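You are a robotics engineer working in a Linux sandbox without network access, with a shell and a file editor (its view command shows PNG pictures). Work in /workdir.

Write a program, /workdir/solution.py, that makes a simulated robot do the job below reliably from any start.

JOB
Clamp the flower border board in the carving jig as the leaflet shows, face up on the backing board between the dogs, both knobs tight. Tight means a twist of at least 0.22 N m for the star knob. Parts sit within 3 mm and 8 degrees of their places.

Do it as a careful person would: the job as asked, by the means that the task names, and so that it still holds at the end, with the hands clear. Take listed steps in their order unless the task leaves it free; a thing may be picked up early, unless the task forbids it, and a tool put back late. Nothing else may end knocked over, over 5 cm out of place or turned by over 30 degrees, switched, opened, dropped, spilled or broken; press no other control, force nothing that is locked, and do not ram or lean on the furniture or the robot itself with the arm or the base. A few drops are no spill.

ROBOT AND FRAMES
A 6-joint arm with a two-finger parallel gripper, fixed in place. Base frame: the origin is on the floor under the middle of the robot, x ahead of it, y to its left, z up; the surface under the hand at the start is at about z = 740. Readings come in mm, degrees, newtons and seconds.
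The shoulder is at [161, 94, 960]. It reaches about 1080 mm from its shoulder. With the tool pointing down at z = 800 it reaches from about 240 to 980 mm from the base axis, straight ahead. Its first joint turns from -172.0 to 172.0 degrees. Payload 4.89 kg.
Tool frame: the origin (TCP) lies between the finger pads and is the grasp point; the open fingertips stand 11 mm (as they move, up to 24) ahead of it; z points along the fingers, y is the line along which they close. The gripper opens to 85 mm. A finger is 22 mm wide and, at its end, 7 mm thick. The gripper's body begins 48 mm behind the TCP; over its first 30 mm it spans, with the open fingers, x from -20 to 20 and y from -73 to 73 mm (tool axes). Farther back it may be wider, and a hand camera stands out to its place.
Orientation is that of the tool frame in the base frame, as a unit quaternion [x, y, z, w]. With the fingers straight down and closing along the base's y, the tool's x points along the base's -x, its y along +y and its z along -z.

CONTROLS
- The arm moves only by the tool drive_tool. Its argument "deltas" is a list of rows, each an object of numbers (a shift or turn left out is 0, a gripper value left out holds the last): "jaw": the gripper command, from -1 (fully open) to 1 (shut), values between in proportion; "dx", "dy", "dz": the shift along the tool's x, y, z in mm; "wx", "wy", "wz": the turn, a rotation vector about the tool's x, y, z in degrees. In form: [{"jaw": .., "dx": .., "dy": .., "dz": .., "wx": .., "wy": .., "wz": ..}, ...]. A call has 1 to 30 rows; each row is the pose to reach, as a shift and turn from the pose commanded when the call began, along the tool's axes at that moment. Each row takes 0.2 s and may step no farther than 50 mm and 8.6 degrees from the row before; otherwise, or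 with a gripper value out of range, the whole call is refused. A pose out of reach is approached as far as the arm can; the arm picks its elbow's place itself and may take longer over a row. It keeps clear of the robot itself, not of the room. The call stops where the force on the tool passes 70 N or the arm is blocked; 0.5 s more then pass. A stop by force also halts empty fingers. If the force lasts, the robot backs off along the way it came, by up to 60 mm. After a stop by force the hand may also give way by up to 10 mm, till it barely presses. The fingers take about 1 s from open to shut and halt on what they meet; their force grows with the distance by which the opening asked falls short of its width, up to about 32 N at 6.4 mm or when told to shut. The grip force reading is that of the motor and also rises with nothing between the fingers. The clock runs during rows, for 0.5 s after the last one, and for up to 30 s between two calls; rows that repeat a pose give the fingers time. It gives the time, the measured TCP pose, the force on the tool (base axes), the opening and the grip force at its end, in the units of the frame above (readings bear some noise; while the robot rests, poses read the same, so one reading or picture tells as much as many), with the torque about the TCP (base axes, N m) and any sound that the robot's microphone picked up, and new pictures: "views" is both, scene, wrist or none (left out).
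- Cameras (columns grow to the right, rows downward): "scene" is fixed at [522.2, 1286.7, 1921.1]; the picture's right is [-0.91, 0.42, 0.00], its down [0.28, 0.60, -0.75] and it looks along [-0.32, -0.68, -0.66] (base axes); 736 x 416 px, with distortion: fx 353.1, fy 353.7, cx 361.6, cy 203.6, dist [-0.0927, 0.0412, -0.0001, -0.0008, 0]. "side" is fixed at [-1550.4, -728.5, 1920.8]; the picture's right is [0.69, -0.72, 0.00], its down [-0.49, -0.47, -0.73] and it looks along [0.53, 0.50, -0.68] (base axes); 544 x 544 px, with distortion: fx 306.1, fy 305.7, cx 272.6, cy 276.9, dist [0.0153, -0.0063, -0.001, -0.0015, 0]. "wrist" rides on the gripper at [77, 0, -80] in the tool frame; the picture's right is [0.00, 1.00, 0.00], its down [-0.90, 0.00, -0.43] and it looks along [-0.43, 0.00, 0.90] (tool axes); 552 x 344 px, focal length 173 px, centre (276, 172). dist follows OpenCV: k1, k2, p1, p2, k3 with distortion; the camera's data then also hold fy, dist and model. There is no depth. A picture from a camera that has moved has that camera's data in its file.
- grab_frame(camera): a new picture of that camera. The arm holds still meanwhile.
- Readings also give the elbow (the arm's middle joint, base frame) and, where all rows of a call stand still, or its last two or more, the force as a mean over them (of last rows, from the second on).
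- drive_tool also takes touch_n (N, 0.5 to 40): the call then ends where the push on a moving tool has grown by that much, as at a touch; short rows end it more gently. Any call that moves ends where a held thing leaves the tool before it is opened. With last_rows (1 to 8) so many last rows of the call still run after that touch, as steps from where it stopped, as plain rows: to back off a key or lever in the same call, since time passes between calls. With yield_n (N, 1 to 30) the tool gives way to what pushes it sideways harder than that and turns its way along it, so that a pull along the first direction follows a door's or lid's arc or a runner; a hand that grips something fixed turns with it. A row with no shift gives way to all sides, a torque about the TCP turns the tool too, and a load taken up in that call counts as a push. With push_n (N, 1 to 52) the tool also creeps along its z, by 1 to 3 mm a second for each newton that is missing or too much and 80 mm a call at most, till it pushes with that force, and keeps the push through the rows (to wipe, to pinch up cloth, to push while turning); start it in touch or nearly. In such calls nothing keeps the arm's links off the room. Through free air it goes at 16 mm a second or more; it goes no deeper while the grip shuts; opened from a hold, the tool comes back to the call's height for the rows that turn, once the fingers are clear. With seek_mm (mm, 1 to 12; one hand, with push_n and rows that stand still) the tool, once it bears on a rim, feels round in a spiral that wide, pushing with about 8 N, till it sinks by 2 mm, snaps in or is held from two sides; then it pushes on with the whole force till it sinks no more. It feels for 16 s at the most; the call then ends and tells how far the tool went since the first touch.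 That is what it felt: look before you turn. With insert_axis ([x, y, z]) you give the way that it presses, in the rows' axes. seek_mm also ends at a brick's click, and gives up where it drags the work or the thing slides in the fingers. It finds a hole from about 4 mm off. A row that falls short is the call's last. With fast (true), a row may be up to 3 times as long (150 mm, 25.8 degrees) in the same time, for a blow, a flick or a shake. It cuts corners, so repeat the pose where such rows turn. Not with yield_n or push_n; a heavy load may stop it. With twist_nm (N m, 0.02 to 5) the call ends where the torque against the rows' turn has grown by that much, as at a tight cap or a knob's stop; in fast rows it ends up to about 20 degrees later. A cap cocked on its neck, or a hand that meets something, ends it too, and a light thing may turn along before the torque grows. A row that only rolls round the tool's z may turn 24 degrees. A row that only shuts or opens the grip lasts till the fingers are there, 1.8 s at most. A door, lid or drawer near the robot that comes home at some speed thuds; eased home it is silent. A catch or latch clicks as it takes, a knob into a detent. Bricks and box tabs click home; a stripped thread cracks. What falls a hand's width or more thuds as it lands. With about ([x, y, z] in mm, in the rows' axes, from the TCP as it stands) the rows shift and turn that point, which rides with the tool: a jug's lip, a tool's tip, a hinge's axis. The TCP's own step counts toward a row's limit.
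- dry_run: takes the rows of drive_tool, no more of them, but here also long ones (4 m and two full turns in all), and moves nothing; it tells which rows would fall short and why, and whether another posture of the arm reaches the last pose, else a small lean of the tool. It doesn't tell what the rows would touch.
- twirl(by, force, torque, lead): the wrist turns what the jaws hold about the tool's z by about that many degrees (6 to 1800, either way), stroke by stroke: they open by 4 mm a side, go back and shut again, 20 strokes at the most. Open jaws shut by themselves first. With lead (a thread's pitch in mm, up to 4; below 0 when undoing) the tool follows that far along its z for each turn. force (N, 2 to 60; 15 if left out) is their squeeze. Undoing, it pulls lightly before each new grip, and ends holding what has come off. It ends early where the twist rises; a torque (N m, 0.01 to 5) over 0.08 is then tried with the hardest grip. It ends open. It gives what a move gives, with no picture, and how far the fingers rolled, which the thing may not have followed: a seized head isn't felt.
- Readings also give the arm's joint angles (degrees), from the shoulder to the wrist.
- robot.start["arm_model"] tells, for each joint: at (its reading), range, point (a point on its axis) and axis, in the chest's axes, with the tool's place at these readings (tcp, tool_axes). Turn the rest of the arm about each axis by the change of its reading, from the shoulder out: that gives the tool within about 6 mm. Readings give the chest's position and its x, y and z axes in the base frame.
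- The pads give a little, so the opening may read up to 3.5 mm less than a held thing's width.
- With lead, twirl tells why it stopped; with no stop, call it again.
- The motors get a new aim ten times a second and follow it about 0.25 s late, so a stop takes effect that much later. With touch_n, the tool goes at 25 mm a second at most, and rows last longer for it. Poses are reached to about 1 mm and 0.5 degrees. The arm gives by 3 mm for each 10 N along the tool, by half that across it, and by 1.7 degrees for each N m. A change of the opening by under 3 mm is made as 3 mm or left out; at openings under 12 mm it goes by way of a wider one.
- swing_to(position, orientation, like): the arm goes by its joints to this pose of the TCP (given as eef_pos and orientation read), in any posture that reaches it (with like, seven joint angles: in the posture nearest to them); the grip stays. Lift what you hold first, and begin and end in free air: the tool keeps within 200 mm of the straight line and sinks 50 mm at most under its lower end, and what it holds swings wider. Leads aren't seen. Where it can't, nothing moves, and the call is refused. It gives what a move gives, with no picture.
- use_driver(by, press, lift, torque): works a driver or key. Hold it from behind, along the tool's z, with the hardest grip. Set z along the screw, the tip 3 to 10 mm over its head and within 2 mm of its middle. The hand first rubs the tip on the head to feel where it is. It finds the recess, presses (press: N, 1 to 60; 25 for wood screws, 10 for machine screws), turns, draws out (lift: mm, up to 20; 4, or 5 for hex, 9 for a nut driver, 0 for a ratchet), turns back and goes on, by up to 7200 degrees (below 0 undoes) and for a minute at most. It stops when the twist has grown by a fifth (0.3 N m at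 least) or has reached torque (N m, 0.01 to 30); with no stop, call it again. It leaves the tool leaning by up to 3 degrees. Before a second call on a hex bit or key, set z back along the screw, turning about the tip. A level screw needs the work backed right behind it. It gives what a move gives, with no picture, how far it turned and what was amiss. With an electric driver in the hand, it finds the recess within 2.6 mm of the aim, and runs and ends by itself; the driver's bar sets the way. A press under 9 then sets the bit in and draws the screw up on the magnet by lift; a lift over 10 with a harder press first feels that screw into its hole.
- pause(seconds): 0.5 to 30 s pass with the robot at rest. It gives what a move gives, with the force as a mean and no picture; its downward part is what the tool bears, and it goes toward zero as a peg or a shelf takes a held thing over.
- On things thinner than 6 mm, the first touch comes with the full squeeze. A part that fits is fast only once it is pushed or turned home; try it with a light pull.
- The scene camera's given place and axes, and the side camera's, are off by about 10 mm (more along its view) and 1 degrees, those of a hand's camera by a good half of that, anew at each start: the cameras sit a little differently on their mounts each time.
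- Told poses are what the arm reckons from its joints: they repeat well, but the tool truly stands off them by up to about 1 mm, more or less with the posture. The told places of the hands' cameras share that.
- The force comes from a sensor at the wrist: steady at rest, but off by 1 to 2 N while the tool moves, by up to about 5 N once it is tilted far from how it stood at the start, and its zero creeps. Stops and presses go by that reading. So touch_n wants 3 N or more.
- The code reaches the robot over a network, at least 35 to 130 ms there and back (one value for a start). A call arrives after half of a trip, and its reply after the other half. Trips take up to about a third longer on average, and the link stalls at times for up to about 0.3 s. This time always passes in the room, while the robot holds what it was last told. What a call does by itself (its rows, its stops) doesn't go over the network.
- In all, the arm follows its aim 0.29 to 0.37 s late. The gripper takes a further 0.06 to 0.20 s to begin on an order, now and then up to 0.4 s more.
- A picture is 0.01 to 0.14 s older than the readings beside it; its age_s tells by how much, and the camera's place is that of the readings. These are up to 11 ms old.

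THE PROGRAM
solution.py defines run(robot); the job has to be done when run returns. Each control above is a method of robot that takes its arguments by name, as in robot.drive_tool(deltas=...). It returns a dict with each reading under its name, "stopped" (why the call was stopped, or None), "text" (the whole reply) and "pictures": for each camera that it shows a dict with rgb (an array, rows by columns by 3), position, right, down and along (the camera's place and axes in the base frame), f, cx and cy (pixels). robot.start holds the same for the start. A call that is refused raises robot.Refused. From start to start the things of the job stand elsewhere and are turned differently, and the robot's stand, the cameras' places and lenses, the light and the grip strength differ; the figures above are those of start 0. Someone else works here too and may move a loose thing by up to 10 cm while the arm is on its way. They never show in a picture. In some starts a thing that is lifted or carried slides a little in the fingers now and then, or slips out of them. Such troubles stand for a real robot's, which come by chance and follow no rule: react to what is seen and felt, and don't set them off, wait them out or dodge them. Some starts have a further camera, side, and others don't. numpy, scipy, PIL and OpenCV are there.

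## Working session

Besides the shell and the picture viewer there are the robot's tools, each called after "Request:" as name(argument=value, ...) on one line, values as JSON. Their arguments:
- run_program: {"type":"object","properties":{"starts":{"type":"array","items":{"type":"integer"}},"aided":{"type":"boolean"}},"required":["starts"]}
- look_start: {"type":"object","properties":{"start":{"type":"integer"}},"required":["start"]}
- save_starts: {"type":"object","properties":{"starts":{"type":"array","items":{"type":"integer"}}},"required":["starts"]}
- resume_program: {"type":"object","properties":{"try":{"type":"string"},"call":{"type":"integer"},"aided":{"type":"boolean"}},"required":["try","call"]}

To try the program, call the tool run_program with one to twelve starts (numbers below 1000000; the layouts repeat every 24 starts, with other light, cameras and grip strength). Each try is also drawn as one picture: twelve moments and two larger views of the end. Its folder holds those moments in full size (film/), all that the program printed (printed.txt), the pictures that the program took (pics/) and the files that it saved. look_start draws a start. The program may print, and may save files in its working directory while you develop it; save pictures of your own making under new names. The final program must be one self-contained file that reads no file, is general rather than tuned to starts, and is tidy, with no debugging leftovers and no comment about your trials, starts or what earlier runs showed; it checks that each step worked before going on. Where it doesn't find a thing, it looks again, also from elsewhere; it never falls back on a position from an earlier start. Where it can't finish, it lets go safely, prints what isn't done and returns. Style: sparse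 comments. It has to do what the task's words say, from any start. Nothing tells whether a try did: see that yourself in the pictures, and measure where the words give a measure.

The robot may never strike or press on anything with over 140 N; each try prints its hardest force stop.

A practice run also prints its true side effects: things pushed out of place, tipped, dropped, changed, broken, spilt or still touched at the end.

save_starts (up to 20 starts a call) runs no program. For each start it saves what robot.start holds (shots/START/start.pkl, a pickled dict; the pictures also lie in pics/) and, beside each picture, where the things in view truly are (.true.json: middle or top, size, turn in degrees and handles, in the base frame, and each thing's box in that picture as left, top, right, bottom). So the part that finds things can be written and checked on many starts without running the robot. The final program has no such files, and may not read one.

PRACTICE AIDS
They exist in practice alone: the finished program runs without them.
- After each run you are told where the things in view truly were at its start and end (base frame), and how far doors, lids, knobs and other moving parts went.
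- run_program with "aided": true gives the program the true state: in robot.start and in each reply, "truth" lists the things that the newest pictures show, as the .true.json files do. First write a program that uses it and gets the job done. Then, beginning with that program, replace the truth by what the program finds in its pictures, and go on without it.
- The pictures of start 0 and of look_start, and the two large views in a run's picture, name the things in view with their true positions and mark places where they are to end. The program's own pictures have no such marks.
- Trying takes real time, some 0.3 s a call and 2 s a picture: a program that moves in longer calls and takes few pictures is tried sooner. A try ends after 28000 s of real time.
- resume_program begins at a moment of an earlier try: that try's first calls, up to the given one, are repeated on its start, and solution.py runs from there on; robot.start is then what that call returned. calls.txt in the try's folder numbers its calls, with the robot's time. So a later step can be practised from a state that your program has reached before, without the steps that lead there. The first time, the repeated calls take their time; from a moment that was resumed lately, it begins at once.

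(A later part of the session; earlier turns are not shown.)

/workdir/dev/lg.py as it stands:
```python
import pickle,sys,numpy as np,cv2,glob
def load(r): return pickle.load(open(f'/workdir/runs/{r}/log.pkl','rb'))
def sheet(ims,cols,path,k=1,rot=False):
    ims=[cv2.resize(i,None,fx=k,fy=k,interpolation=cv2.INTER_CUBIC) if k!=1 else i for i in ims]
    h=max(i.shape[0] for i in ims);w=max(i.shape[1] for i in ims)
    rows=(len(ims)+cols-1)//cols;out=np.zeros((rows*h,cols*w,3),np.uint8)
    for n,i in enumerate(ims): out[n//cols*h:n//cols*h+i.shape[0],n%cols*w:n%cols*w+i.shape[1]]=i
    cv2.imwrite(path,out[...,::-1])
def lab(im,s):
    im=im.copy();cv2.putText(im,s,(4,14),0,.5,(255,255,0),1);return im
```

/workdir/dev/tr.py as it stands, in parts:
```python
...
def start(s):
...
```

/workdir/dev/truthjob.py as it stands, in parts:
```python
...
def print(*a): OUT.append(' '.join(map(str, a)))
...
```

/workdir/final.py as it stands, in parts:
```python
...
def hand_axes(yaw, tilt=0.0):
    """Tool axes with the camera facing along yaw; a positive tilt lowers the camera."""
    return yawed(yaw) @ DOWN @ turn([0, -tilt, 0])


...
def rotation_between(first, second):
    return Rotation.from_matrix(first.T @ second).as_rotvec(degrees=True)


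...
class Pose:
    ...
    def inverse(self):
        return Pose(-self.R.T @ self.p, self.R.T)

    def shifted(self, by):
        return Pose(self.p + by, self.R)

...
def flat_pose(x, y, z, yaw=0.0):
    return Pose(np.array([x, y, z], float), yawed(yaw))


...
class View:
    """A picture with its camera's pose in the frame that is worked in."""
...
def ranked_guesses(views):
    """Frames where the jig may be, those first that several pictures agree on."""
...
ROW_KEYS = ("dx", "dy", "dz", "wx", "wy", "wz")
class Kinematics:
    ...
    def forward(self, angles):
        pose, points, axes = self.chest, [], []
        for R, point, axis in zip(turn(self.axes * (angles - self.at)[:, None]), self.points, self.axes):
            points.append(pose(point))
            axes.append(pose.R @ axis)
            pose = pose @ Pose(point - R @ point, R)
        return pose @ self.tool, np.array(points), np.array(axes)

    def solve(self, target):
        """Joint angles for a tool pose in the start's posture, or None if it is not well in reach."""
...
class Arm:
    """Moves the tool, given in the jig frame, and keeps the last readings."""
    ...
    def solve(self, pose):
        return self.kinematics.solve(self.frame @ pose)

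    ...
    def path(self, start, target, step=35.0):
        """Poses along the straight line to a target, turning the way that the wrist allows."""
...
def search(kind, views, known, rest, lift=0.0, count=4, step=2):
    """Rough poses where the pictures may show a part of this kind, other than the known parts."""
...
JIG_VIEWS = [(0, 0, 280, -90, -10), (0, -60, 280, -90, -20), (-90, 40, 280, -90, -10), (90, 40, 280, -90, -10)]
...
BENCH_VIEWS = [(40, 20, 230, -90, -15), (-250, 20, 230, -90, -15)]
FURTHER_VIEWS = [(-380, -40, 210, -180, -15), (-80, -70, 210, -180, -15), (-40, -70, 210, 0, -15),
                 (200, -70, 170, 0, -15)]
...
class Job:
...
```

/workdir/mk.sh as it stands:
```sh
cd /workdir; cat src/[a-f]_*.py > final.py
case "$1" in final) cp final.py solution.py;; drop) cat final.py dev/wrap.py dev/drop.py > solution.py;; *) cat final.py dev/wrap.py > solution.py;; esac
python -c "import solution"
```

View /workdir/v/a.png

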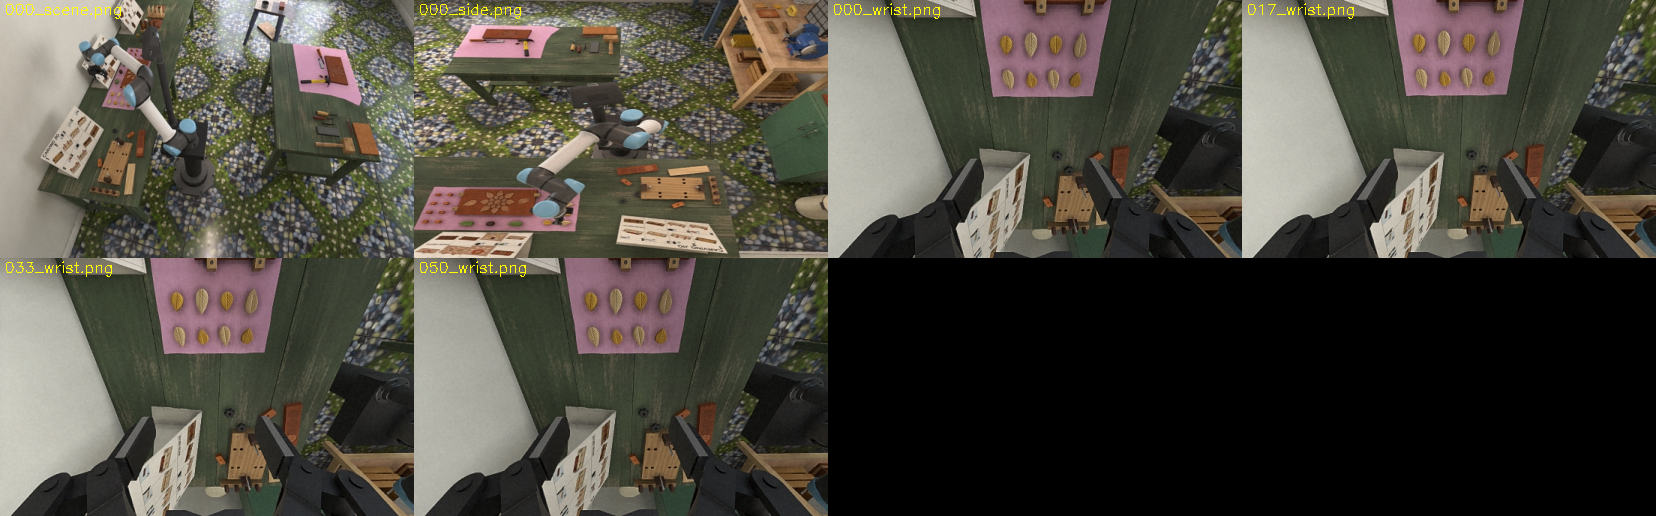

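```bash
cd /workdir; head -20 runs/049_start1018/calls.txt | cut -c1-200; cat runs/049_start1018/pics/000_wrist.json | tr -d ' \n' | cut -c1-400; echo; python - <<'E'
import pickle,numpy as np
for s in range(24):
    st=pickle.load(open(f'/workdir/shots/{s}/start.pkl','rb'));print(s,st['eef_pos'],st['joint angles'])
E
sh mk.sh
```

```text
1 11.8 s drive_tool
2 12.7 s drive_tool
3 13.6 s drive_tool
4 14.5 s drive_tool
5 15.5 s drive_tool
6 16.4 s drive_tool
7 17.4 s drive_tool
8 18.4 s drive_tool
9 19.3 s drive_tool
10 20.2 s drive_tool
11 21.1 s drive_tool
12 22.1 s drive_tool
13 22.9 s drive_tool
14 22.9 s grab_frame
15 27.4 s drive_tool
16 28.3 s drive_tool
17 29.2 s drive_tool
18 30.1 s drive_tool
19 31.1 s drive_tool
20 32.1 s drive_tool
{"position":[-285.1,-747.5,1158.7],"right":[-0.0003,1.0,-0.0013],"down":[0.9034,0.0009,0.4288],"along":[0.4288,-0.0011,-0.9034],"f":172.9,"cx":276.0,"cy":172.0,"age_s":0.031}

0 [409.8, -180.0, 1064.4] [-47.1, -16.0, 0.0, 115.1, 99.1, 90.1, -47.0]
1 [560.0, 172.7, 1054.3] [4.4, 4.0, 0.0, 98.9, 102.9, 90.0, 4.4]
2 [353.2, -533.1, 1058.4] [-73.9, 14.8, 0.0, 85.6, 100.3, 90.0, -74.0]
3 [382.3, 284.0, 1075.5] [23.2, -10.7, 0.0, 109.5, 98.9, 90.0, 23.2]
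4 [494.1, 182.6, 1117.9] [6.3, -5.4, 0.0, 98.8, 93.4, 90.0, 6.3]
5 [481.7, 183.4, 1124.5] [6.6, -7.0, 0.0, 99.3, 92.3, 90.0, 6.6]
6 [624.4, -145.8, 1072.1] [-27.7, 10.9, 0.0, 88.4, 99.3, 90.1, -27.8]
7 [509.4, -352.4, 1056.4] [-51.7, 9.7, 0.0, 92.2, 101.9, 90.0, -51.7]
8 [338.1, -510.4, 1117.6] [-74.8, 10.0, 0.0, 82.7, 92.8, 90.0, -74.8]
9 [583.8, 191.1, 1089.2] [6.2, 7.1, 0.0, 90.3, 97.3, 90.0, 6.2]
10 [-34.7, -574.7, 1034.5] [-112.7, 11.9, 0.0, 92.7, 104.6, 90.0, -112.7]
11 [440.5, -388.2, 1030.6] [-59.8, 6.8, 0.0, 99.4, 106.2, 90.0, -59.8]
12 [323.9, -431.7, 1068.8] [-73.9, 0.4, 0.0, 100.5, 100.9, 90.0, -74.0]
13 [549.8, -110.1, 1089.5] [-28.2, -0.6, 0.0, 98.5, 97.9, 89.9, -28.3]
14 [571.7, -17.9, 1118.5] [-17.2, 0.3, 0.0, 93.2, 93.6, 90.0, -17.1]
15 [497.5, -243.3, 1097.6] [-44.5, -0.9, 0.0, 97.6, 96.7, 90.1, -44.6]
16 [537.4, 55.5, 1053.8] [-9.5, -2.7, 0.0, 105.7, 103.0, 90.0, -9.5]
17 [552.8, 88.7, 1088.8] [-5.3, -0.8, 0.0, 98.7, 97.9, 90.0, -5.4]
18 [318.0, -438.8, 1118.8] [-74.8, 0.0, 0.0, 93.5, 93.4, 90.0, -74.8]
19 [532.9, 330.9, 1055.8] [21.5, 10.5, 0.0, 91.3, 101.8, 89.9, 21.5]
20 [479.0, -321.8, 1100.7] [-52.2, 2.9, 0.0, 93.2, 96.0, 90.0, -52.2]
21 [447.6, -206.5, 1084.3] [-45.7, -9.5, 0.0, 107.2, 97.8, 90.1, -45.7]
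22 [329.3, -383.8, 1039.3] [-71.6, -3.9, 0.0, 109.1, 105.2, 90.0, -71.6]
23 [627.1, -127.3, 1043.1] [-26.0, 11.5, 0.0, 92.0, 103.5, 90.0, -25.9]
```

Request:
save_starts(starts=[1018])

```text
shots/1018: start.pkl, pics/000_scene.true.json, pics/000_wrist.true.json, pics/000_side.true.json
```

Request:
run_program(starts=[1018], aided=true)

```text
start 1018: the program ran to its end; ended at 69 s after 55 calls; force stops 0; side effects: none; picture: runs/051_start1018/film.png
truly, at the start (base frame, mm): pale backing board middle [381.0, -405.0, 748.0], turned -170.0 degrees; flower border board middle [102.0, -401.0, 750.0], turned -169.0 degrees; bench dog middle [498.0, -483.0, 771.0], turned 0.0 degrees; bench dog middle [498.0, -537.0, 771.0], turned 0.0 degrees; bench dog middle [498.0, -591.0, 771.0], turned 0.0 degrees; bench dog middle [498.0, -645.0, 771.0], turned 0.0 degrees; clamp bar middle [42.0, -508.0, 748.0], turned -44.0 degrees; clamp bar middle [303.0, -681.0, 748.0], turned 25.0 degrees; star knob middle [101.0, -605.0, 751.0], turned 74.0 degrees; star knob middle [28.0, -658.0, 751.0], turned -139.0 degrees; short petal middle [-245.0, -754.0, 748.0], turned -169.0 degrees; long petal middle [-245.0, -689.0, 748.0], turned 12.0 degrees; long petal middle [-245.0, -819.0, 748.0], turned 10.0 degrees; long petal middle [-330.0, -754.0, 748.0], turned -3.0 degrees; short petal middle [-245.0, -624.0, 748.0], turned 172.0 degrees; short petal middle [-330.0, -689.0, 748.0], turned 5.0 degrees
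truly, at the end (base frame, mm): pale backing board middle [381.0, -405.0, 748.0], turned -170.0 degrees; flower border board middle [102.0, -401.0, 750.0], turned -169.0 degrees; bench dog middle [498.0, -483.0, 771.0], turned 0.0 degrees; bench dog middle [498.0, -537.0, 771.0], turned 0.0 degrees; bench dog middle [498.0, -591.0, 771.0], turned 0.0 degrees; bench dog middle [498.0, -645.0, 771.0], turned 0.0 degrees; clamp bar middle [42.0, -508.0, 748.0], turned -44.0 degrees; clamp bar middle [303.0, -681.0, 748.0], turned 25.0 degrees; star knob middle [101.0, -605.0, 751.0], turned 74.0 degrees; star knob middle [28.0, -658.0, 751.0], turned -139.0 degrees; short petal middle [-245.0, -754.0, 748.0], turned -169.0 degrees; long petal middle [-245.0, -689.0, 748.0], turned 12.0 degrees; long petal middle [-245.0, -819.0, 748.0], turned 10.0 degrees; short petal middle [-245.0, -624.0, 748.0], turned 172.0 degrees; long petal middle [-330.0, -754.0, 748.0], turned -3.0 degrees; short petal middle [-330.0, -689.0, 748.0], turned 5.0 degrees
Stopped: the carving jig was not found. Not done: bench dog, bench dog, bench dog, bench dog, backing board, flower board, clamp bar, clamp bar, star knob, star knob.
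```

```bash
cd /workdir; head -5 runs/051_start1018/out.txt | cut -c1-420; python - <<'E'
import pickle,numpy as np
for s in (1018,10):
    st=pickle.load(open(f'/workdir/shots/{s}/start.pkl','rb'));print(st['eef_pos'],st['orientation'],st['joint angles'],st['elbow']);print(st['arm_model']['range'])
E
```

```text
      > 1 drive_tool 10.9 ["out of reach, approached as far as the arm can: row 1 (row 1: the arm would meet the robot's body; short by 31"]
      > 2 drive_tool 11.8 ["out of reach, approached as far as the arm can: row 1 (row 1: the arm would meet the robot's body; short by 31"]
      > 3 drive_tool 12.7 ["out of reach, approached as far as the arm can: row 1 (row 1: the arm would meet the robot's body; short by 32"]
      > 4 drive_tool 13.6 ["out of reach, approached as far as the arm can: row 1 (row 1: the arm would meet the robot's body; short by 34"]
      > 5 drive_tool 14.5 ["out of reach, approached as far as the arm can: row 1 (row 1: the arm would meet the robot's body; short by 34"]
[-207.7, -747.8, 1078.8] [-0.001, 1.0, 0.0, -0.001] [-119.4, 43.8, 0.0, 38.2, 82.1, 90.0, -119.5] [-78.0, -260.0, 1267.1]
[[-170.0, 170.0], [-95.0, 112.0], [0.0, 0.0], [2.0, 164.0], [-66.0, 273.0], [-170.0, 170.0], [-175.0, 175.0]]
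[-34.7, -574.7, 1034.5] [0.0, 1.0, 0.0, 0.0] [-112.7, 11.9, 0.0, 92.7, 104.6, 90.0, -112.7] [33.0, -84.0, 1376.0]
[[-170.0, 170.0], [-95.0, 112.0], [0.0, 0.0], [2.0, 164.0], [-66.0, 273.0], [-170.0, 170.0], [-175.0, 175.0]]
```

Request:
save_starts(starts=[2410,2434,2458,2482,2506,2530,2554,2578,2602,2626,2650,2674,2698,2722,2746,2770,2794,2818,2842,2866])

```text
shots/2410: start.pkl, pics/000_scene.true.json, pics/000_wrist.true.json, pics/000_side.true.json
shots/2434: start.pkl, pics/000_scene.true.json, pics/000_wrist.true.json, pics/000_side.true.json
shots/2458: start.pkl, pics/000_scene.true.json, pics/000_wrist.true.json, pics/000_side.true.json
shots/2482: start.pkl, pics/000_scene.true.json, pics/000_wrist.true.json, pics/000_side.true.json
shots/2506: start.pkl, pics/000_scene.true.json, pics/000_wrist.true.json, pics/000_side.true.json
shots/2530: start.pkl, pics/000_scene.true.json, pics/000_wrist.true.json, pics/000_side.true.json
shots/2554: start.pkl, pics/000_scene.true.json, pics/000_wrist.true.json, pics/000_side.true.json
shots/2578: start.pkl, pics/000_scene.true.json, pics/000_wrist.true.json, pics/000_side.true.json
shots/2602: start.pkl, pics/000_scene.true.json, pics/000_wrist.true.json, pics/000_side.true.json
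shots/2626: start.pkl, pics/000_scene.true.json, pics/000_wrist.true.json, pics/000_side.true.json
shots/2650: start.pkl, pics/000_scene.true.json, pics/000_wrist.true.json, pics/000_side.true.json
shots/2674: start.pkl, pics/000_scene.true.json, pics/000_wrist.true.json, pics/000_side.true.json
shots/2698: start.pkl, pics/000_scene.true.json, pics/000_wrist.true.json, pics/000_side.true.json
shots/2722: start.pkl, pics/000_scene.true.json, pics/000_wrist.true.json, pics/000_side.true.json
shots/2746: start.pkl, pics/000_scene.true.json, pics/000_wrist.true.json, pics/000_side.true.json
shots/2770: start.pkl, pics/000_scene.true.json, pics/000_wrist.true.json, pics/000_side.true.json
shots/2794: start.pkl, pics/000_scene.true.json, pics/000_wrist.true.json, pics/000_side.true.json
shots/2818: start.pkl, pics/000_scene.true.json, pics/000_wrist.true.json, pics/000_side.true.json
shots/2842: start.pkl, pics/000_scene.true.json, pics/000_wrist.true.json, pics/000_side.true.json
shots/2866: start.pkl, pics/000_scene.true.json, pics/000_wrist.true.json, pics/000_side.true.json
```

Request:
save_starts(starts=[3000,3001,3002,3003,3004,3005,3006,3007,3008,3009,3011,3012,3013,3014,3015,3016,3017,3018,3019,3020])

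```text
shots/3000: start.pkl, pics/000_scene.true.json, pics/000_wrist.true.json, pics/000_side.true.json
shots/3001: start.pkl, pics/000_scene.true.json, pics/000_wrist.true.json, pics/000_side.true.json
shots/3002: start.pkl, pics/000_scene.true.json, pics/000_wrist.true.json, pics/000_side.true.json
shots/3003: start.pkl, pics/000_scene.true.json, pics/000_wrist.true.json, pics/000_side.true.json
shots/3004: start.pkl, pics/000_scene.true.json, pics/000_wrist.true.json, pics/000_side.true.json
shots/3005: start.pkl, pics/000_scene.true.json, pics/000_wrist.true.json, pics/000_side.true.json
shots/3006: start.pkl, pics/000_scene.true.json, pics/000_wrist.true.json, pics/000_side.true.json
shots/3007: start.pkl, pics/000_scene.true.json, pics/000_wrist.true.json, pics/000_side.true.json
shots/3008: start.pkl, pics/000_scene.true.json, pics/000_wrist.true.json, pics/000_side.true.json
shots/3009: start.pkl, pics/000_scene.true.json, pics/000_wrist.true.json, pics/000_side.true.json
shots/3011: start.pkl, pics/000_scene.true.json, pics/000_wrist.true.json, pics/000_side.true.json
shots/3012: start.pkl, pics/000_scene.true.json, pics/000_wrist.true.json, pics/000_side.true.json
shots/3013: start.pkl, pics/000_scene.true.json, pics/000_wrist.true.json, pics/000_side.true.json
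shots/3014: start.pkl, pics/000_scene.true.json, pics/000_wrist.true.json, pics/000_side.true.json
shots/3015: start.pkl, pics/000_scene.true.json, pics/000_wrist.true.json, pics/000_side.true.json
shots/3016: start.pkl, pics/000_scene.true.json, pics/000_wrist.true.json, pics/000_side.true.json
shots/3017: start.pkl, pics/000_scene.true.json, pics/000_wrist.true.json, pics/000_side.true.json
shots/3018: start.pkl, pics/000_scene.true.json, pics/000_wrist.true.json, pics/000_side.true.json
shots/3019: start.pkl, pics/000_scene.true.json, pics/000_wrist.true.json, pics/000_side.true.json
shots/3020: start.pkl, pics/000_scene.true.json, pics/000_wrist.true.json, pics/000_side.true.json
```

Request:
save_starts(starts=[3021,3022,3023,3024,3025,3026,3027,3028,3029,3030,3031,3032,3033,3035,3036,3037,3038,3039,3040,3041])

```text
shots/3021: start.pkl, pics/000_scene.true.json, pics/000_wrist.true.json, pics/000_side.true.json
shots/3022: start.pkl, pics/000_scene.true.json, pics/000_wrist.true.json, pics/000_side.true.json
shots/3023: start.pkl, pics/000_scene.true.json, pics/000_wrist.true.json, pics/000_side.true.json
shots/3024: start.pkl, pics/000_scene.true.json, pics/000_wrist.true.json, pics/000_side.true.json
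shots/3025: start.pkl, pics/000_scene.true.json, pics/000_wrist.true.json, pics/000_side.true.json
shots/3026: start.pkl, pics/000_scene.true.json, pics/000_wrist.true.json, pics/000_side.true.json
shots/3027: start.pkl, pics/000_scene.true.json, pics/000_wrist.true.json, pics/000_side.true.json
shots/3028: start.pkl, pics/000_scene.true.json, pics/000_wrist.true.json, pics/000_side.true.json
shots/3029: start.pkl, pics/000_scene.true.json, pics/000_wrist.true.json, pics/000_side.true.json
shots/3030: start.pkl, pics/000_scene.true.json, pics/000_wrist.true.json, pics/000_side.true.json
shots/3031: start.pkl, pics/000_scene.true.json, pics/000_wrist.true.json, pics/000_side.true.json
shots/3032: start.pkl, pics/000_scene.true.json, pics/000_wrist.true.json, pics/000_side.true.json
shots/3033: start.pkl, pics/000_scene.true.json, pics/000_wrist.true.json, pics/000_side.true.json
shots/3035: start.pkl, pics/000_scene.true.json, pics/000_wrist.true.json, pics/000_side.true.json
shots/3036: start.pkl, pics/000_scene.true.json, pics/000_wrist.true.json, pics/000_side.true.json
shots/3037: start.pkl, pics/000_scene.true.json, pics/000_wrist.true.json, pics/000_side.true.json
shots/3038: start.pkl, pics/000_scene.true.json, pics/000_wrist.true.json, pics/000_side.true.json
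shots/3039: start.pkl, pics/000_scene.true.json, pics/000_wrist.true.json, pics/000_side.true.json
shots/3040: start.pkl, pics/000_scene.true.json, pics/000_wrist.true.json, pics/000_side.true.json
shots/3041: start.pkl, pics/000_scene.true.json, pics/000_wrist.true.json, pics/000_side.true.json
```

Request:
save_starts(starts=[3042,3043,3044,3045,3046,3047,3048,3049,3050,3051,3052,3053,3054,3055,3056,3057,3059,3060,3061,3062])

```text
shots/3042: start.pkl, pics/000_scene.true.json, pics/000_wrist.true.json, pics/000_side.true.json
shots/3043: start.pkl, pics/000_scene.true.json, pics/000_wrist.true.json, pics/000_side.true.json
shots/3044: start.pkl, pics/000_scene.true.json, pics/000_wrist.true.json, pics/000_side.true.json
shots/3045: start.pkl, pics/000_scene.true.json, pics/000_wrist.true.json, pics/000_side.true.json
shots/3046: start.pkl, pics/000_scene.true.json, pics/000_wrist.true.json, pics/000_side.true.json
shots/3047: start.pkl, pics/000_scene.true.json, pics/000_wrist.true.json, pics/000_side.true.json
shots/3048: start.pkl, pics/000_scene.true.json, pics/000_wrist.true.json, pics/000_side.true.json
shots/3049: start.pkl, pics/000_scene.true.json, pics/000_wrist.true.json, pics/000_side.true.json
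shots/3050: start.pkl, pics/000_scene.true.json, pics/000_wrist.true.json, pics/000_side.true.json
shots/3051: start.pkl, pics/000_scene.true.json, pics/000_wrist.true.json, pics/000_side.true.json
shots/3052: start.pkl, pics/000_scene.true.json, pics/000_wrist.true.json, pics/000_side.true.json
shots/3053: start.pkl, pics/000_scene.true.json, pics/000_wrist.true.json, pics/000_side.true.json
shots/3054: start.pkl, pics/000_scene.true.json, pics/000_wrist.true.json, pics/000_side.true.json
shots/3055: start.pkl, pics/000_scene.true.json, pics/000_wrist.true.json, pics/000_side.true.json
shots/3056: start.pkl, pics/000_scene.true.json, pics/000_wrist.true.json, pics/000_side.true.json
shots/3057: start.pkl, pics/000_scene.true.json, pics/000_wrist.true.json, pics/000_side.true.json
shots/3059: start.pkl, pics/000_scene.true.json, pics/000_wrist.true.json, pics/000_side.true.json
shots/3060: start.pkl, pics/000_scene.true.json, pics/000_wrist.true.json, pics/000_side.true.json
shots/3061: start.pkl, pics/000_scene.true.json, pics/000_wrist.true.json, pics/000_side.true.json
shots/3062: start.pkl, pics/000_scene.true.json, pics/000_wrist.true.json, pics/000_side.true.json
```

```bash
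cd /workdir; cat > /tmp/sp.py <<'E'
import sys; sys.path.insert(0,'/workdir/dev')
from lib import *
import json
from multiprocessing import Pool
def one(s):
    st=pickle.load(open(f'/workdir/shots/{s}/start.pkl','rb'))
    class R: start=st
    arm=Arm(R);home=arm.told_tool
    views=[View(p,home if n=='wrist' else None) for n,p in st['pictures'].items()]
    G=ranked_guesses(views)
    T=[t for f in glob.glob(f'/workdir/shots/{s}/pics/*.true.json') for t in (lambda j:j if isinstance(j,list) else j['things'])(json.load(open(f)))]
    d={tuple(np.round(t['centre'])):t for t in T if t['name']=='bench dog'};c=np.mean([t['centre'] for t in d.values()],0);yaw=list(d.values())[0]['yaw']
    jig=flat_pose(*c[:2],766,yaw)@flat_pose(-218,10,0)
    err=[int(np.linalg.norm((g.p-jig.p)[:2])) for g in G[:3]]
    return s,len(d),jig.inverse()(home.p),st['joint angles'],err,len(views)
S=sorted(int(x) for x in os.listdir('/workdir/shots') if int(x)>1000)
with Pool(2) as P: R=P.map(one,S)
pickle.dump(R,open('/tmp/sp.pkl','wb'))
for s,n,p,a,e,nv in R:
    if s%24==10 or np.linalg.norm(p[:2])>330 or e[0]>40: print(s,s%24,n,p.round(),np.round(a)[[0,1,3,4,6]],e,nv)
A=np.array([np.r_[r[2],r[3]] for r in R if r[0]%24!=10]);print(A.min(0),A.max(0))
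E
time python /tmp/sp.py
```

```text
1018 10 4 [-488. -194.  313.] [-119.   44.   38.   82. -120.] [16, 662, 110] 3
2410 10 4 [315. 396. 331.] [-30.   7.  89.  96. -30.] [19, 76, 153] 3
2434 10 4 [155. 228. 322.] [-57.  -1.  99.  98. -56.] [8, 157, 185] 3
2458 10 4 [138. 116. 287.] [-64.   9.  94. 102. -64.] [2, 922, 1474] 3
2482 10 4 [ 40.  95. 265.] [-75.   5. 102. 106. -75.] [8, 1571, 1313] 3
2506 10 4 [-44.  67. 280.] [-85.   3. 102. 104. -85.] [8, 606, 471] 3
2530 10 4 [-178.  119.  310.] [-102.  -10.  109.   99. -102.] [39, 583, 446] 3
2554 10 4 [238. 245. 272.] [-48.   8.  97. 105. -48.] [91, 28, 669] 3
2578 10 4 [308. 397. 303.] [-31.   7.  94. 100. -31.] [22, 164, 135] 3
2602 10 4 [ 46. 223. 341.] [-70. -12. 106.  94. -70.] [8, 100, 549] 3
2626 10 4 [ -7. 173. 303.] [-79. -10. 110. 100. -79.] [4, 494] 3
2650 10 4 [133. 290. 282.] [-54.  -8. 112. 103. -54.] [17, 797, 1165] 3
2674 10 4 [-73. 118. 256.] [-88.  -4. 112. 108. -88.] [10, 116] 3
2698 10 4 [128. 124. 269.] [-65.   8.  98. 105. -65.] [8, 249, 953] 3
2722 10 4 [-93. 123. 359.] [-91.  -8. 100.  92. -91.] [22, 282, 110] 3
2746 10 4 [-479. -196.  232.] [-119.   43.   51.   94. -119.] [2, 317, 543] 3
2770 10 4 [-148.   -8.  332.] [-96.   8.  88.  96. -96.] [8, 110, 1532] 3
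2794 10 4 [-410. -212.  231.] [-114.   42.   53.   95. -114.] [27, 1095, 275] 3
2818 10 4 [330. 355. 353.] [-33.  10.  82.  92. -33.] [34, 86, 609] 3
2842 10 4 [-40.  86. 330.] [-84.  -1.  98.  97. -84.] [10, 803, 692] 3
2866 10 4 [138. 241. 298.] [-58.  -4. 105. 101. -58.] [4, 153, 131] 3
3000 0 4 [113. 475. 286.] [ 15.   3. 101. 103.  15.] [19, 110, 954] 3
3003 3 4 [-314.  107.  352.] [-52.   0.  94.  94. -52.] [7, 213, 130] 3
3004 4 4 [-419.  141.  289.] [-63.   3. 100. 103. -63.] [10, 113, 1405] 3
3006 6 4 [-427.  190.  253.] [-75.  -8. 116. 108. -75.] [27, 150, 96] 3
3011 11 4 [123. 459. 256.] [  6.   2. 106. 108.   6.] [16, 113, 1438] 3
3013 13 4 [-502.   21.  259.] [-71.   8.  99. 107. -71.] [5, 117, 128] 3
3016 16 4 [-516.  106.  252.] [-80.  15.  92. 106. -80.] [5, 119, 126] 3
3017 17 4 [ 55. 537. 306.] [ 15. -15. 114.  98.  15.] [36, 178, 400] 3
3023 23 4 [-372.  250.  289.] [-72.  -4. 107. 103. -72.] [14, 103, 870] 3
3027 3 4 [-351.  217.  294.] [-60. -16. 116. 100. -60.] [16, 80, 310] 3
3029 5 4 [-454.   46.  281.] [-70.  11.  92. 103. -70.] [25, 958, 143] 3
3031 7 4 [-338.   52.  286.] [-60.   1. 102. 104. -60.] [22, 135, 120] 3
3032 8 4 [-425.  284.  319.] [-74. -10. 108.  98. -74.] [37, 1788, 258] 3
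3033 9 4 [102. 414. 331.] [13.  0. 96. 97. 13.] [20, 107, 769] 3
3035 11 4 [151. 567. 332.] [18. -1. 98. 97. 18.] [20, 123, 136] 3
3040 16 4 [ 82. 574. 269.] [ 11. -17. 120. 103.  11.] [9, 113, 132] 3
3045 21 4 [118. 317. 273.] [ -6.   1. 105. 106.  -6.] [25, 107, 451] 3
3048 0 4 [-12. 523. 338.] [ 12. -18. 110.  93.  12.] [36, 87, 118] 3
3050 2 4 [104. 328. 346.] [  2. -11. 104.  93.   2.] [5, 102, 475] 3
3051 3 4 [-456.  147.  289.] [-70.  -4. 107. 103. -70.] [5, 953, 776] 3
3052 4 4 [ 47. 409. 356.] [-1. -1. 94. 93. -1.] [38, 88, 149] 3
3056 8 4 [-405.  123.  274.] [-65.  13.  90. 103. -64.] [38, 95] 3
3059 11 4 [-383.  202.  295.] [-68.  -6. 107. 102. -68.] [13, 100, 123] 3
3060 12 4 [211. 319. 344.] [ 6. -3. 98. 95.  6.] [8, 109] 3
3061 13 4 [ 19. 545. 359.] [ 23. -15. 105.  91.  23.] [31, 89, 1086] 3
3062 14 4 [166. 365. 262.] [ -7.   1. 106. 107.  -7.] [18, 569, 1133] 3
[-515.76   -9.61  251.7   -80.2   -17.8     0.     88.5    90.6    89.9   -80.2 ] [210.68 573.65 359.3   37.    14.9    0.   120.4  107.8   90.1   37.  ]
real	8m5.003s
user	14m42.537s
sys	0m1.392s
```

```bash
cd /workdir; cp final.py solution.py; cat >> solution.py <<'E'
def run(robot):
    arm = Arm(robot); start = arm.tool; K = arm.kinematics
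    def test(name, poses):
        rows = [dict(zip(ROW_KEYS, map(float, np.r_[start.inverse()(p.p), rotation_between(start.R, p.R)]))) for p in poses]
        t = robot.dry_run(deltas=rows)['text']
        print(name, t.replace('\n', ' ')[:170])
    print(arm.angles, arm.reply['elbow'])
    for n, d in dict(up=[0, 0, 20], down=[0, 0, -20], x=[20, 0, 0], y=[0, 20, 0]).items(): test(n, [start.shifted(np.array(d) * i) for i in (1, 2, 3)])
    for s in (1, 2.5):
        test('swing%s' % s, [K.forward(arm.angles + [s * i, 0, 0, 0, 0, 0])[0] for i in range(1, 9)])
E
```

```text
(no output)
```

Request:
run_program(starts=[1018,2746], aided=true)

```text
start 1018: the program ran to its end; ended at 0 s after 6 calls; force stops 0; side effects: none; picture: runs/056_start1018/film.png
truly, at the start (base frame, mm): pale backing board middle [381.0, -405.0, 748.0], turned -170.0 degrees; flower border board middle [102.0, -401.0, 750.0], turned -169.0 degrees; bench dog middle [498.0, -483.0, 771.0], turned 0.0 degrees; bench dog middle [498.0, -537.0, 771.0], turned 0.0 degrees; bench dog middle [498.0, -591.0, 771.0], turned 0.0 degrees; bench dog middle [498.0, -645.0, 771.0], turned 0.0 degrees; clamp bar middle [42.0, -508.0, 748.0], turned -44.0 degrees; clamp bar middle [303.0, -681.0, 748.0], turned 25.0 degrees; star knob middle [101.0, -605.0, 751.0], turned 74.0 degrees; star knob middle [28.0, -658.0, 751.0], turned -139.0 degrees; short petal middle [-245.0, -754.0, 748.0], turned -169.0 degrees; long petal middle [-245.0, -689.0, 748.0], turned 12.0 degrees; long petal middle [-245.0, -819.0, 748.0], turned 10.0 degrees; long petal middle [-330.0, -754.0, 748.0], turned -3.0 degrees; short petal middle [-245.0, -624.0, 748.0], turned 172.0 degrees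; short petal middle [-330.0, -689.0, 748.0], turned 5.0 degrees
truly, at the end (base frame, mm): pale backing board middle [381.0, -405.0, 748.0], turned -170.0 degrees; flower border board middle [102.0, -401.0, 750.0], turned -169.0 degrees; bench dog middle [498.0, -483.0, 771.0], turned 0.0 degrees; bench dog middle [498.0, -537.0, 771.0], turned 0.0 degrees; bench dog middle [498.0, -591.0, 771.0], turned 0.0 degrees; bench dog middle [498.0, -645.0, 771.0], turned 0.0 degrees; clamp bar middle [42.0, -508.0, 748.0], turned -44.0 degrees; clamp bar middle [303.0, -681.0, 748.0], turned 25.0 degrees; star knob middle [101.0, -605.0, 751.0], turned 74.0 degrees; star knob middle [28.0, -658.0, 751.0], turned -139.0 degrees; short petal middle [-245.0, -754.0, 748.0], turned -169.0 degrees; long petal middle [-245.0, -689.0, 748.0], turned 12.0 degrees; long petal middle [-245.0, -819.0, 748.0], turned 10.0 degrees; long petal middle [-330.0, -754.0, 748.0], turned -3.0 degrees; short petal middle [-245.0, -624.0, 748.0], turned 172.0 degrees; short petal middle [-330.0, -689.0, 748.0], turned 5.0 degrees
[-119.4   43.8   38.2   82.1   90.  -119.5] [-78.0, -260.0, 1267.1]
up every row is in reach
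down would fall short: row 1, 2, 3 (row 1: the arm would meet the robot's body; short by 4.0 mm and 0.0 degrees; no clear posture reaches the last pose from here; it does with
x every row is in reach
y would fall short: row 1, 2, 3 (row 1: the arm would meet the robot's body; short by 19.0 mm and 0.0 degrees; no clear posture reaches the last pose from here)
swing1 every row is in reach
swing2.5 every row is in reach

start 2746: the program ran to its end; ended at 0 s after 6 calls; force stops 0; side effects: none; picture: runs/056_start2746/film.png
truly, at the start (base frame, mm): pale backing board middle [381.0, -405.0, 748.0], turned -170.0 degrees; flower border board middle [102.0, -401.0, 750.0], turned -169.0 degrees; bench dog middle [498.0, -483.0, 771.0], turned 0.0 degrees; bench dog middle [498.0, -537.0, 771.0], turned 0.0 degrees; bench dog middle [498.0, -591.0, 771.0], turned 0.0 degrees; bench dog middle [498.0, -645.0, 771.0], turned 0.0 degrees; clamp bar middle [42.0, -508.0, 748.0], turned -44.0 degrees; clamp bar middle [303.0, -681.0, 748.0], turned 25.0 degrees; star knob middle [101.0, -605.0, 751.0], turned 74.0 degrees; star knob middle [28.0, -658.0, 751.0], turned -139.0 degrees; short petal middle [-245.0, -754.0, 748.0], turned -169.0 degrees; long petal middle [-245.0, -689.0, 748.0], turned 12.0 degrees; long petal middle [-245.0, -819.0, 748.0], turned 10.0 degrees; short petal middle [-245.0, -624.0, 748.0], turned 172.0 degrees; long petal middle [-330.0, -754.0, 748.0], turned -3.0 degrees; short petal middle [-330.0, -689.0, 748.0], turned 5.0 degrees
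truly, at the end (base frame, mm): pale backing board middle [381.0, -405.0, 748.0], turned -170.0 degrees; flower border board middle [102.0, -401.0, 750.0], turned -169.0 degrees; bench dog middle [498.0, -483.0, 771.0], turned 0.0 degrees; bench dog middle [498.0, -537.0, 771.0], turned 0.0 degrees; bench dog middle [498.0, -591.0, 771.0], turned 0.0 degrees; bench dog middle [498.0, -645.0, 771.0], turned 0.0 degrees; clamp bar middle [42.0, -508.0, 748.0], turned -44.0 degrees; clamp bar middle [303.0, -681.0, 748.0], turned 25.0 degrees; star knob middle [101.0, -605.0, 751.0], turned 74.0 degrees; star knob middle [28.0, -658.0, 751.0], turned -139.0 degrees; short petal middle [-245.0, -754.0, 748.0], turned -169.0 degrees; long petal middle [-245.0, -689.0, 748.0], turned 12.0 degrees; long petal middle [-245.0, -819.0, 748.0], turned 10.0 degrees; short petal middle [-245.0, -624.0, 748.0], turned 172.0 degrees; long petal middle [-330.0, -754.0, 748.0], turned -3.0 degrees; short petal middle [-330.0, -689.0, 748.0], turned 5.0 degrees
[-118.8   43.2   51.2   94.5   90.  -118.8] [-74.0, -258.0, 1270.0]
up would fall short: row 1, 2, 3 (row 1: the arm would meet the robot's body; short by 19.0 mm and 0.0 degrees; no clear posture reaches the last pose from here; it does wit
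down every row is in reach
x every row is in reach
y would fall short: row 1, 2, 3 (row 1: the arm would meet the robot's body; short by 20.0 mm and 0.0 degrees; no clear posture reaches the last pose from here; it does wit
swing1 every row is in reach
swing2.5 every row is in reach
```

```bash
cd /workdir; grep -l "robot's body" runs/*/out.txt | tr '\n' ' '; cp final.py solution.py; cat >> solution.py <<'E'
def run(robot):
    import re
    arm = Arm(robot); start = arm.tool; K = arm.kinematics
    for pitch in (-20, -10, 0, 10, 20, 30, 43, 55):
        elbow = 100 - 1.25 * pitch
        A = [[j, pitch, elbow, pitch + elbow, 90, j] for j in range(-90, -136, -2)]
        poses = [K.forward(np.array(a, float))[0] for a in A]
        rows = [dict(zip(ROW_KEYS, map(float, np.r_[start.inverse()(p.p), rotation_between(start.R, p.R)]))) for p in poses]
        t = robot.dry_run(deltas=rows)['text']; m = re.search(r'row (\d+)', t)
        print(pitch, poses[0].p.round(), m and A[int(m[1]) - 1][0], 'body' in t)
    J = Job(robot); arm.frame = flat_pose(280, -554, 766, 0)
    for v in JIG_VIEWS + BENCH_VIEWS + FURTHER_VIEWS:
        a = arm.solve(Pose(np.array(v[:3], float), hand_axes(*v[3:]))); print(v, None if a is None else a[:2].round())
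E
```

```text
runs/051_start1018/out.txt 
```

Request:
run_program(starts=[2506], aided=true)

```text
start 2506: the program ran to its end; ended at 1 s after 8 calls; force stops 0; side effects: none; picture: runs/057_start2506/film.png
truly, at the start (base frame, mm): pale backing board middle [381.0, -405.0, 748.0], turned -170.0 degrees; flower border board middle [102.0, -401.0, 750.0], turned -169.0 degrees; bench dog middle [498.0, -483.0, 771.0], turned 0.0 degrees; bench dog middle [498.0, -537.0, 771.0], turned 0.0 degrees; bench dog middle [498.0, -591.0, 771.0], turned 0.0 degrees; bench dog middle [498.0, -645.0, 771.0], turned 0.0 degrees; clamp bar middle [42.0, -508.0, 748.0], turned -44.0 degrees; clamp bar middle [303.0, -681.0, 748.0], turned 25.0 degrees; star knob middle [101.0, -605.0, 751.0], turned 74.0 degrees; star knob middle [28.0, -658.0, 751.0], turned -139.0 degrees; carving jig leaflet middle [220.0, -884.0, 873.0], turned 173.0 degrees
truly, at the end (base frame, mm): pale backing board middle [381.0, -405.0, 748.0], turned -170.0 degrees; flower border board middle [102.0, -401.0, 750.0], turned -169.0 degrees; bench dog middle [498.0, -483.0, 771.0], turned 0.0 degrees; bench dog middle [498.0, -537.0, 771.0], turned 0.0 degrees; bench dog middle [498.0, -591.0, 771.0], turned 0.0 degrees; bench dog middle [498.0, -645.0, 771.0], turned 0.0 degrees; clamp bar middle [42.0, -508.0, 748.0], turned -44.0 degrees; clamp bar middle [303.0, -681.0, 748.0], turned 25.0 degrees; star knob middle [101.0, -605.0, 751.0], turned 74.0 degrees; star knob middle [28.0, -658.0, 751.0], turned -139.0 degrees; carving jig leaflet middle [220.0, -884.0, 873.0], turned 173.0 degrees
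-20 [ 194. -333. 1016.] -108 True
-10 [ 194. -409. 1052.] -110 True
0 [ 194. -486. 1075.] -116 True
10 [ 194. -562. 1085.] -116 True
20 [ 194. -636. 1083.] -110 True
30 [ 194. -704. 1069.] -112 True
43 [ 194. -782. 1034.] -120 True
55 [ 194. -839.  987.] None False
(0, 0, 280, -90, -10) [-82.  19.]
(0, -60, 280, -90, -20) [-83.  33.]
(-90, 40, 280, -90, -10) [-90.  10.]
(90, 40, 280, -90, -10) [-73.  19.]
(40, 20, 230, -90, -15) [-78.  22.]
(-250, 20, 230, -90, -15) [-106.   15.]
(-380, -40, 210, -180, -15) [-123.   21.]
(-80, -70, 210, -180, -15) [-95.  21.]
(-40, -70, 210, 0, -15) [-80.  26.]
(200, -70, 170, 0, -15) [-62.  44.]
```

```bash
cd /workdir; cp final.py solution.py; cat >> solution.py <<'E'
def run(robot):
    import re
    arm = Arm(robot); start = arm.tool; K = arm.kinematics; out = []
    for pitch in range(-15, 56, 5):
        res = []
        for extra in (0, 25):
            elbow = 100 - 1.25 * pitch + extra
            A = [[j, pitch, elbow, pitch + elbow, 90, j] for j in range(-102, -131, -1)]
            poses = [K.forward(np.array(a, float))[0] for a in A]
            rows = [dict(zip(ROW_KEYS, map(float, np.r_[start.inverse()(p.p), rotation_between(start.R, p.R)]))) for p in poses]
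            t = robot.dry_run(deltas=rows)['text']; m = re.search(r'row (\d+)', t)
            res.append(m and A[int(m[1]) - 1][0])
        out.append(f'{pitch}:{res[0]}/{res[1]}')
    print(*out)
    for xy in ((42, -508), (28, -658), (102, -401), (-58, -508), (-70, -658)):
        print(xy, [arm.solve(Pose(np.array([*xy, z], float), hand_axes(-90)))[:2].round(1).tolist() for z in (765, 850, 920)])
E
```

```text
(no output)
```

Request:
run_program(starts=[2770], aided=true)

```text
start 2770: the program ran to its end; ended at 4 s after 30 calls; force stops 0; side effects: none; picture: runs/058_start2770/film.png
truly, at the start (base frame, mm): pale backing board middle [381.0, -405.0, 748.0], turned -170.0 degrees; flower border board middle [102.0, -401.0, 750.0], turned -169.0 degrees; bench dog middle [498.0, -483.0, 771.0], turned 0.0 degrees; bench dog middle [498.0, -537.0, 771.0], turned 0.0 degrees; bench dog middle [498.0, -591.0, 771.0], turned 0.0 degrees; bench dog middle [498.0, -645.0, 771.0], turned 0.0 degrees; clamp bar middle [42.0, -508.0, 748.0], turned -44.0 degrees; clamp bar middle [303.0, -681.0, 748.0], turned 25.0 degrees; star knob middle [101.0, -605.0, 751.0], turned 74.0 degrees; star knob middle [28.0, -658.0, 751.0], turned -139.0 degrees; carving jig leaflet middle [220.0, -884.0, 873.0], turned 173.0 degrees
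truly, at the end (base frame, mm): pale backing board middle [381.0, -405.0, 748.0], turned -170.0 degrees; flower border board middle [102.0, -401.0, 750.0], turned -169.0 degrees; bench dog middle [498.0, -483.0, 771.0], turned 0.0 degrees; bench dog middle [498.0, -537.0, 771.0], turned 0.0 degrees; bench dog middle [498.0, -591.0, 771.0], turned 0.0 degrees; bench dog middle [498.0, -645.0, 771.0], turned 0.0 degrees; clamp bar middle [42.0, -508.0, 748.0], turned -44.0 degrees; clamp bar middle [303.0, -681.0, 748.0], turned 25.0 degrees; star knob middle [101.0, -605.0, 751.0], turned 74.0 degrees; star knob middle [28.0, -658.0, 751.0], turned -139.0 degrees; carving jig leaflet middle [220.0, -884.0, 873.0], turned 173.0 degrees
-15:-107/-110 -10:-109/-107 -5:-116/-108 0:-115/-113 5:-115/-115 10:-115/-115 15:-111/-112 20:-109/-109 25:-111/-111 30:-112/-112 35:-114/-114 40:-116/-117 45:-121/-121 50:-130/None 55:None/None
(42, -508) [[-107.3, 26.0], [-107.3, 15.5], [-107.3, 8.7]]
(28, -658) [[-104.5, 39.6], [-104.5, 32.1], [-104.5, 27.2]]
(102, -401) [[-103.4, 17.0], [-103.4, 2.6], [-103.5, -5.9]]
(-58, -508) [[-118.0, 27.2], [-118.0, 17.0], [-118.0, 10.4]]
(-70, -658) [[-112.7, 40.8], [-112.7, 33.4], [-112.7, 28.7]]
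```

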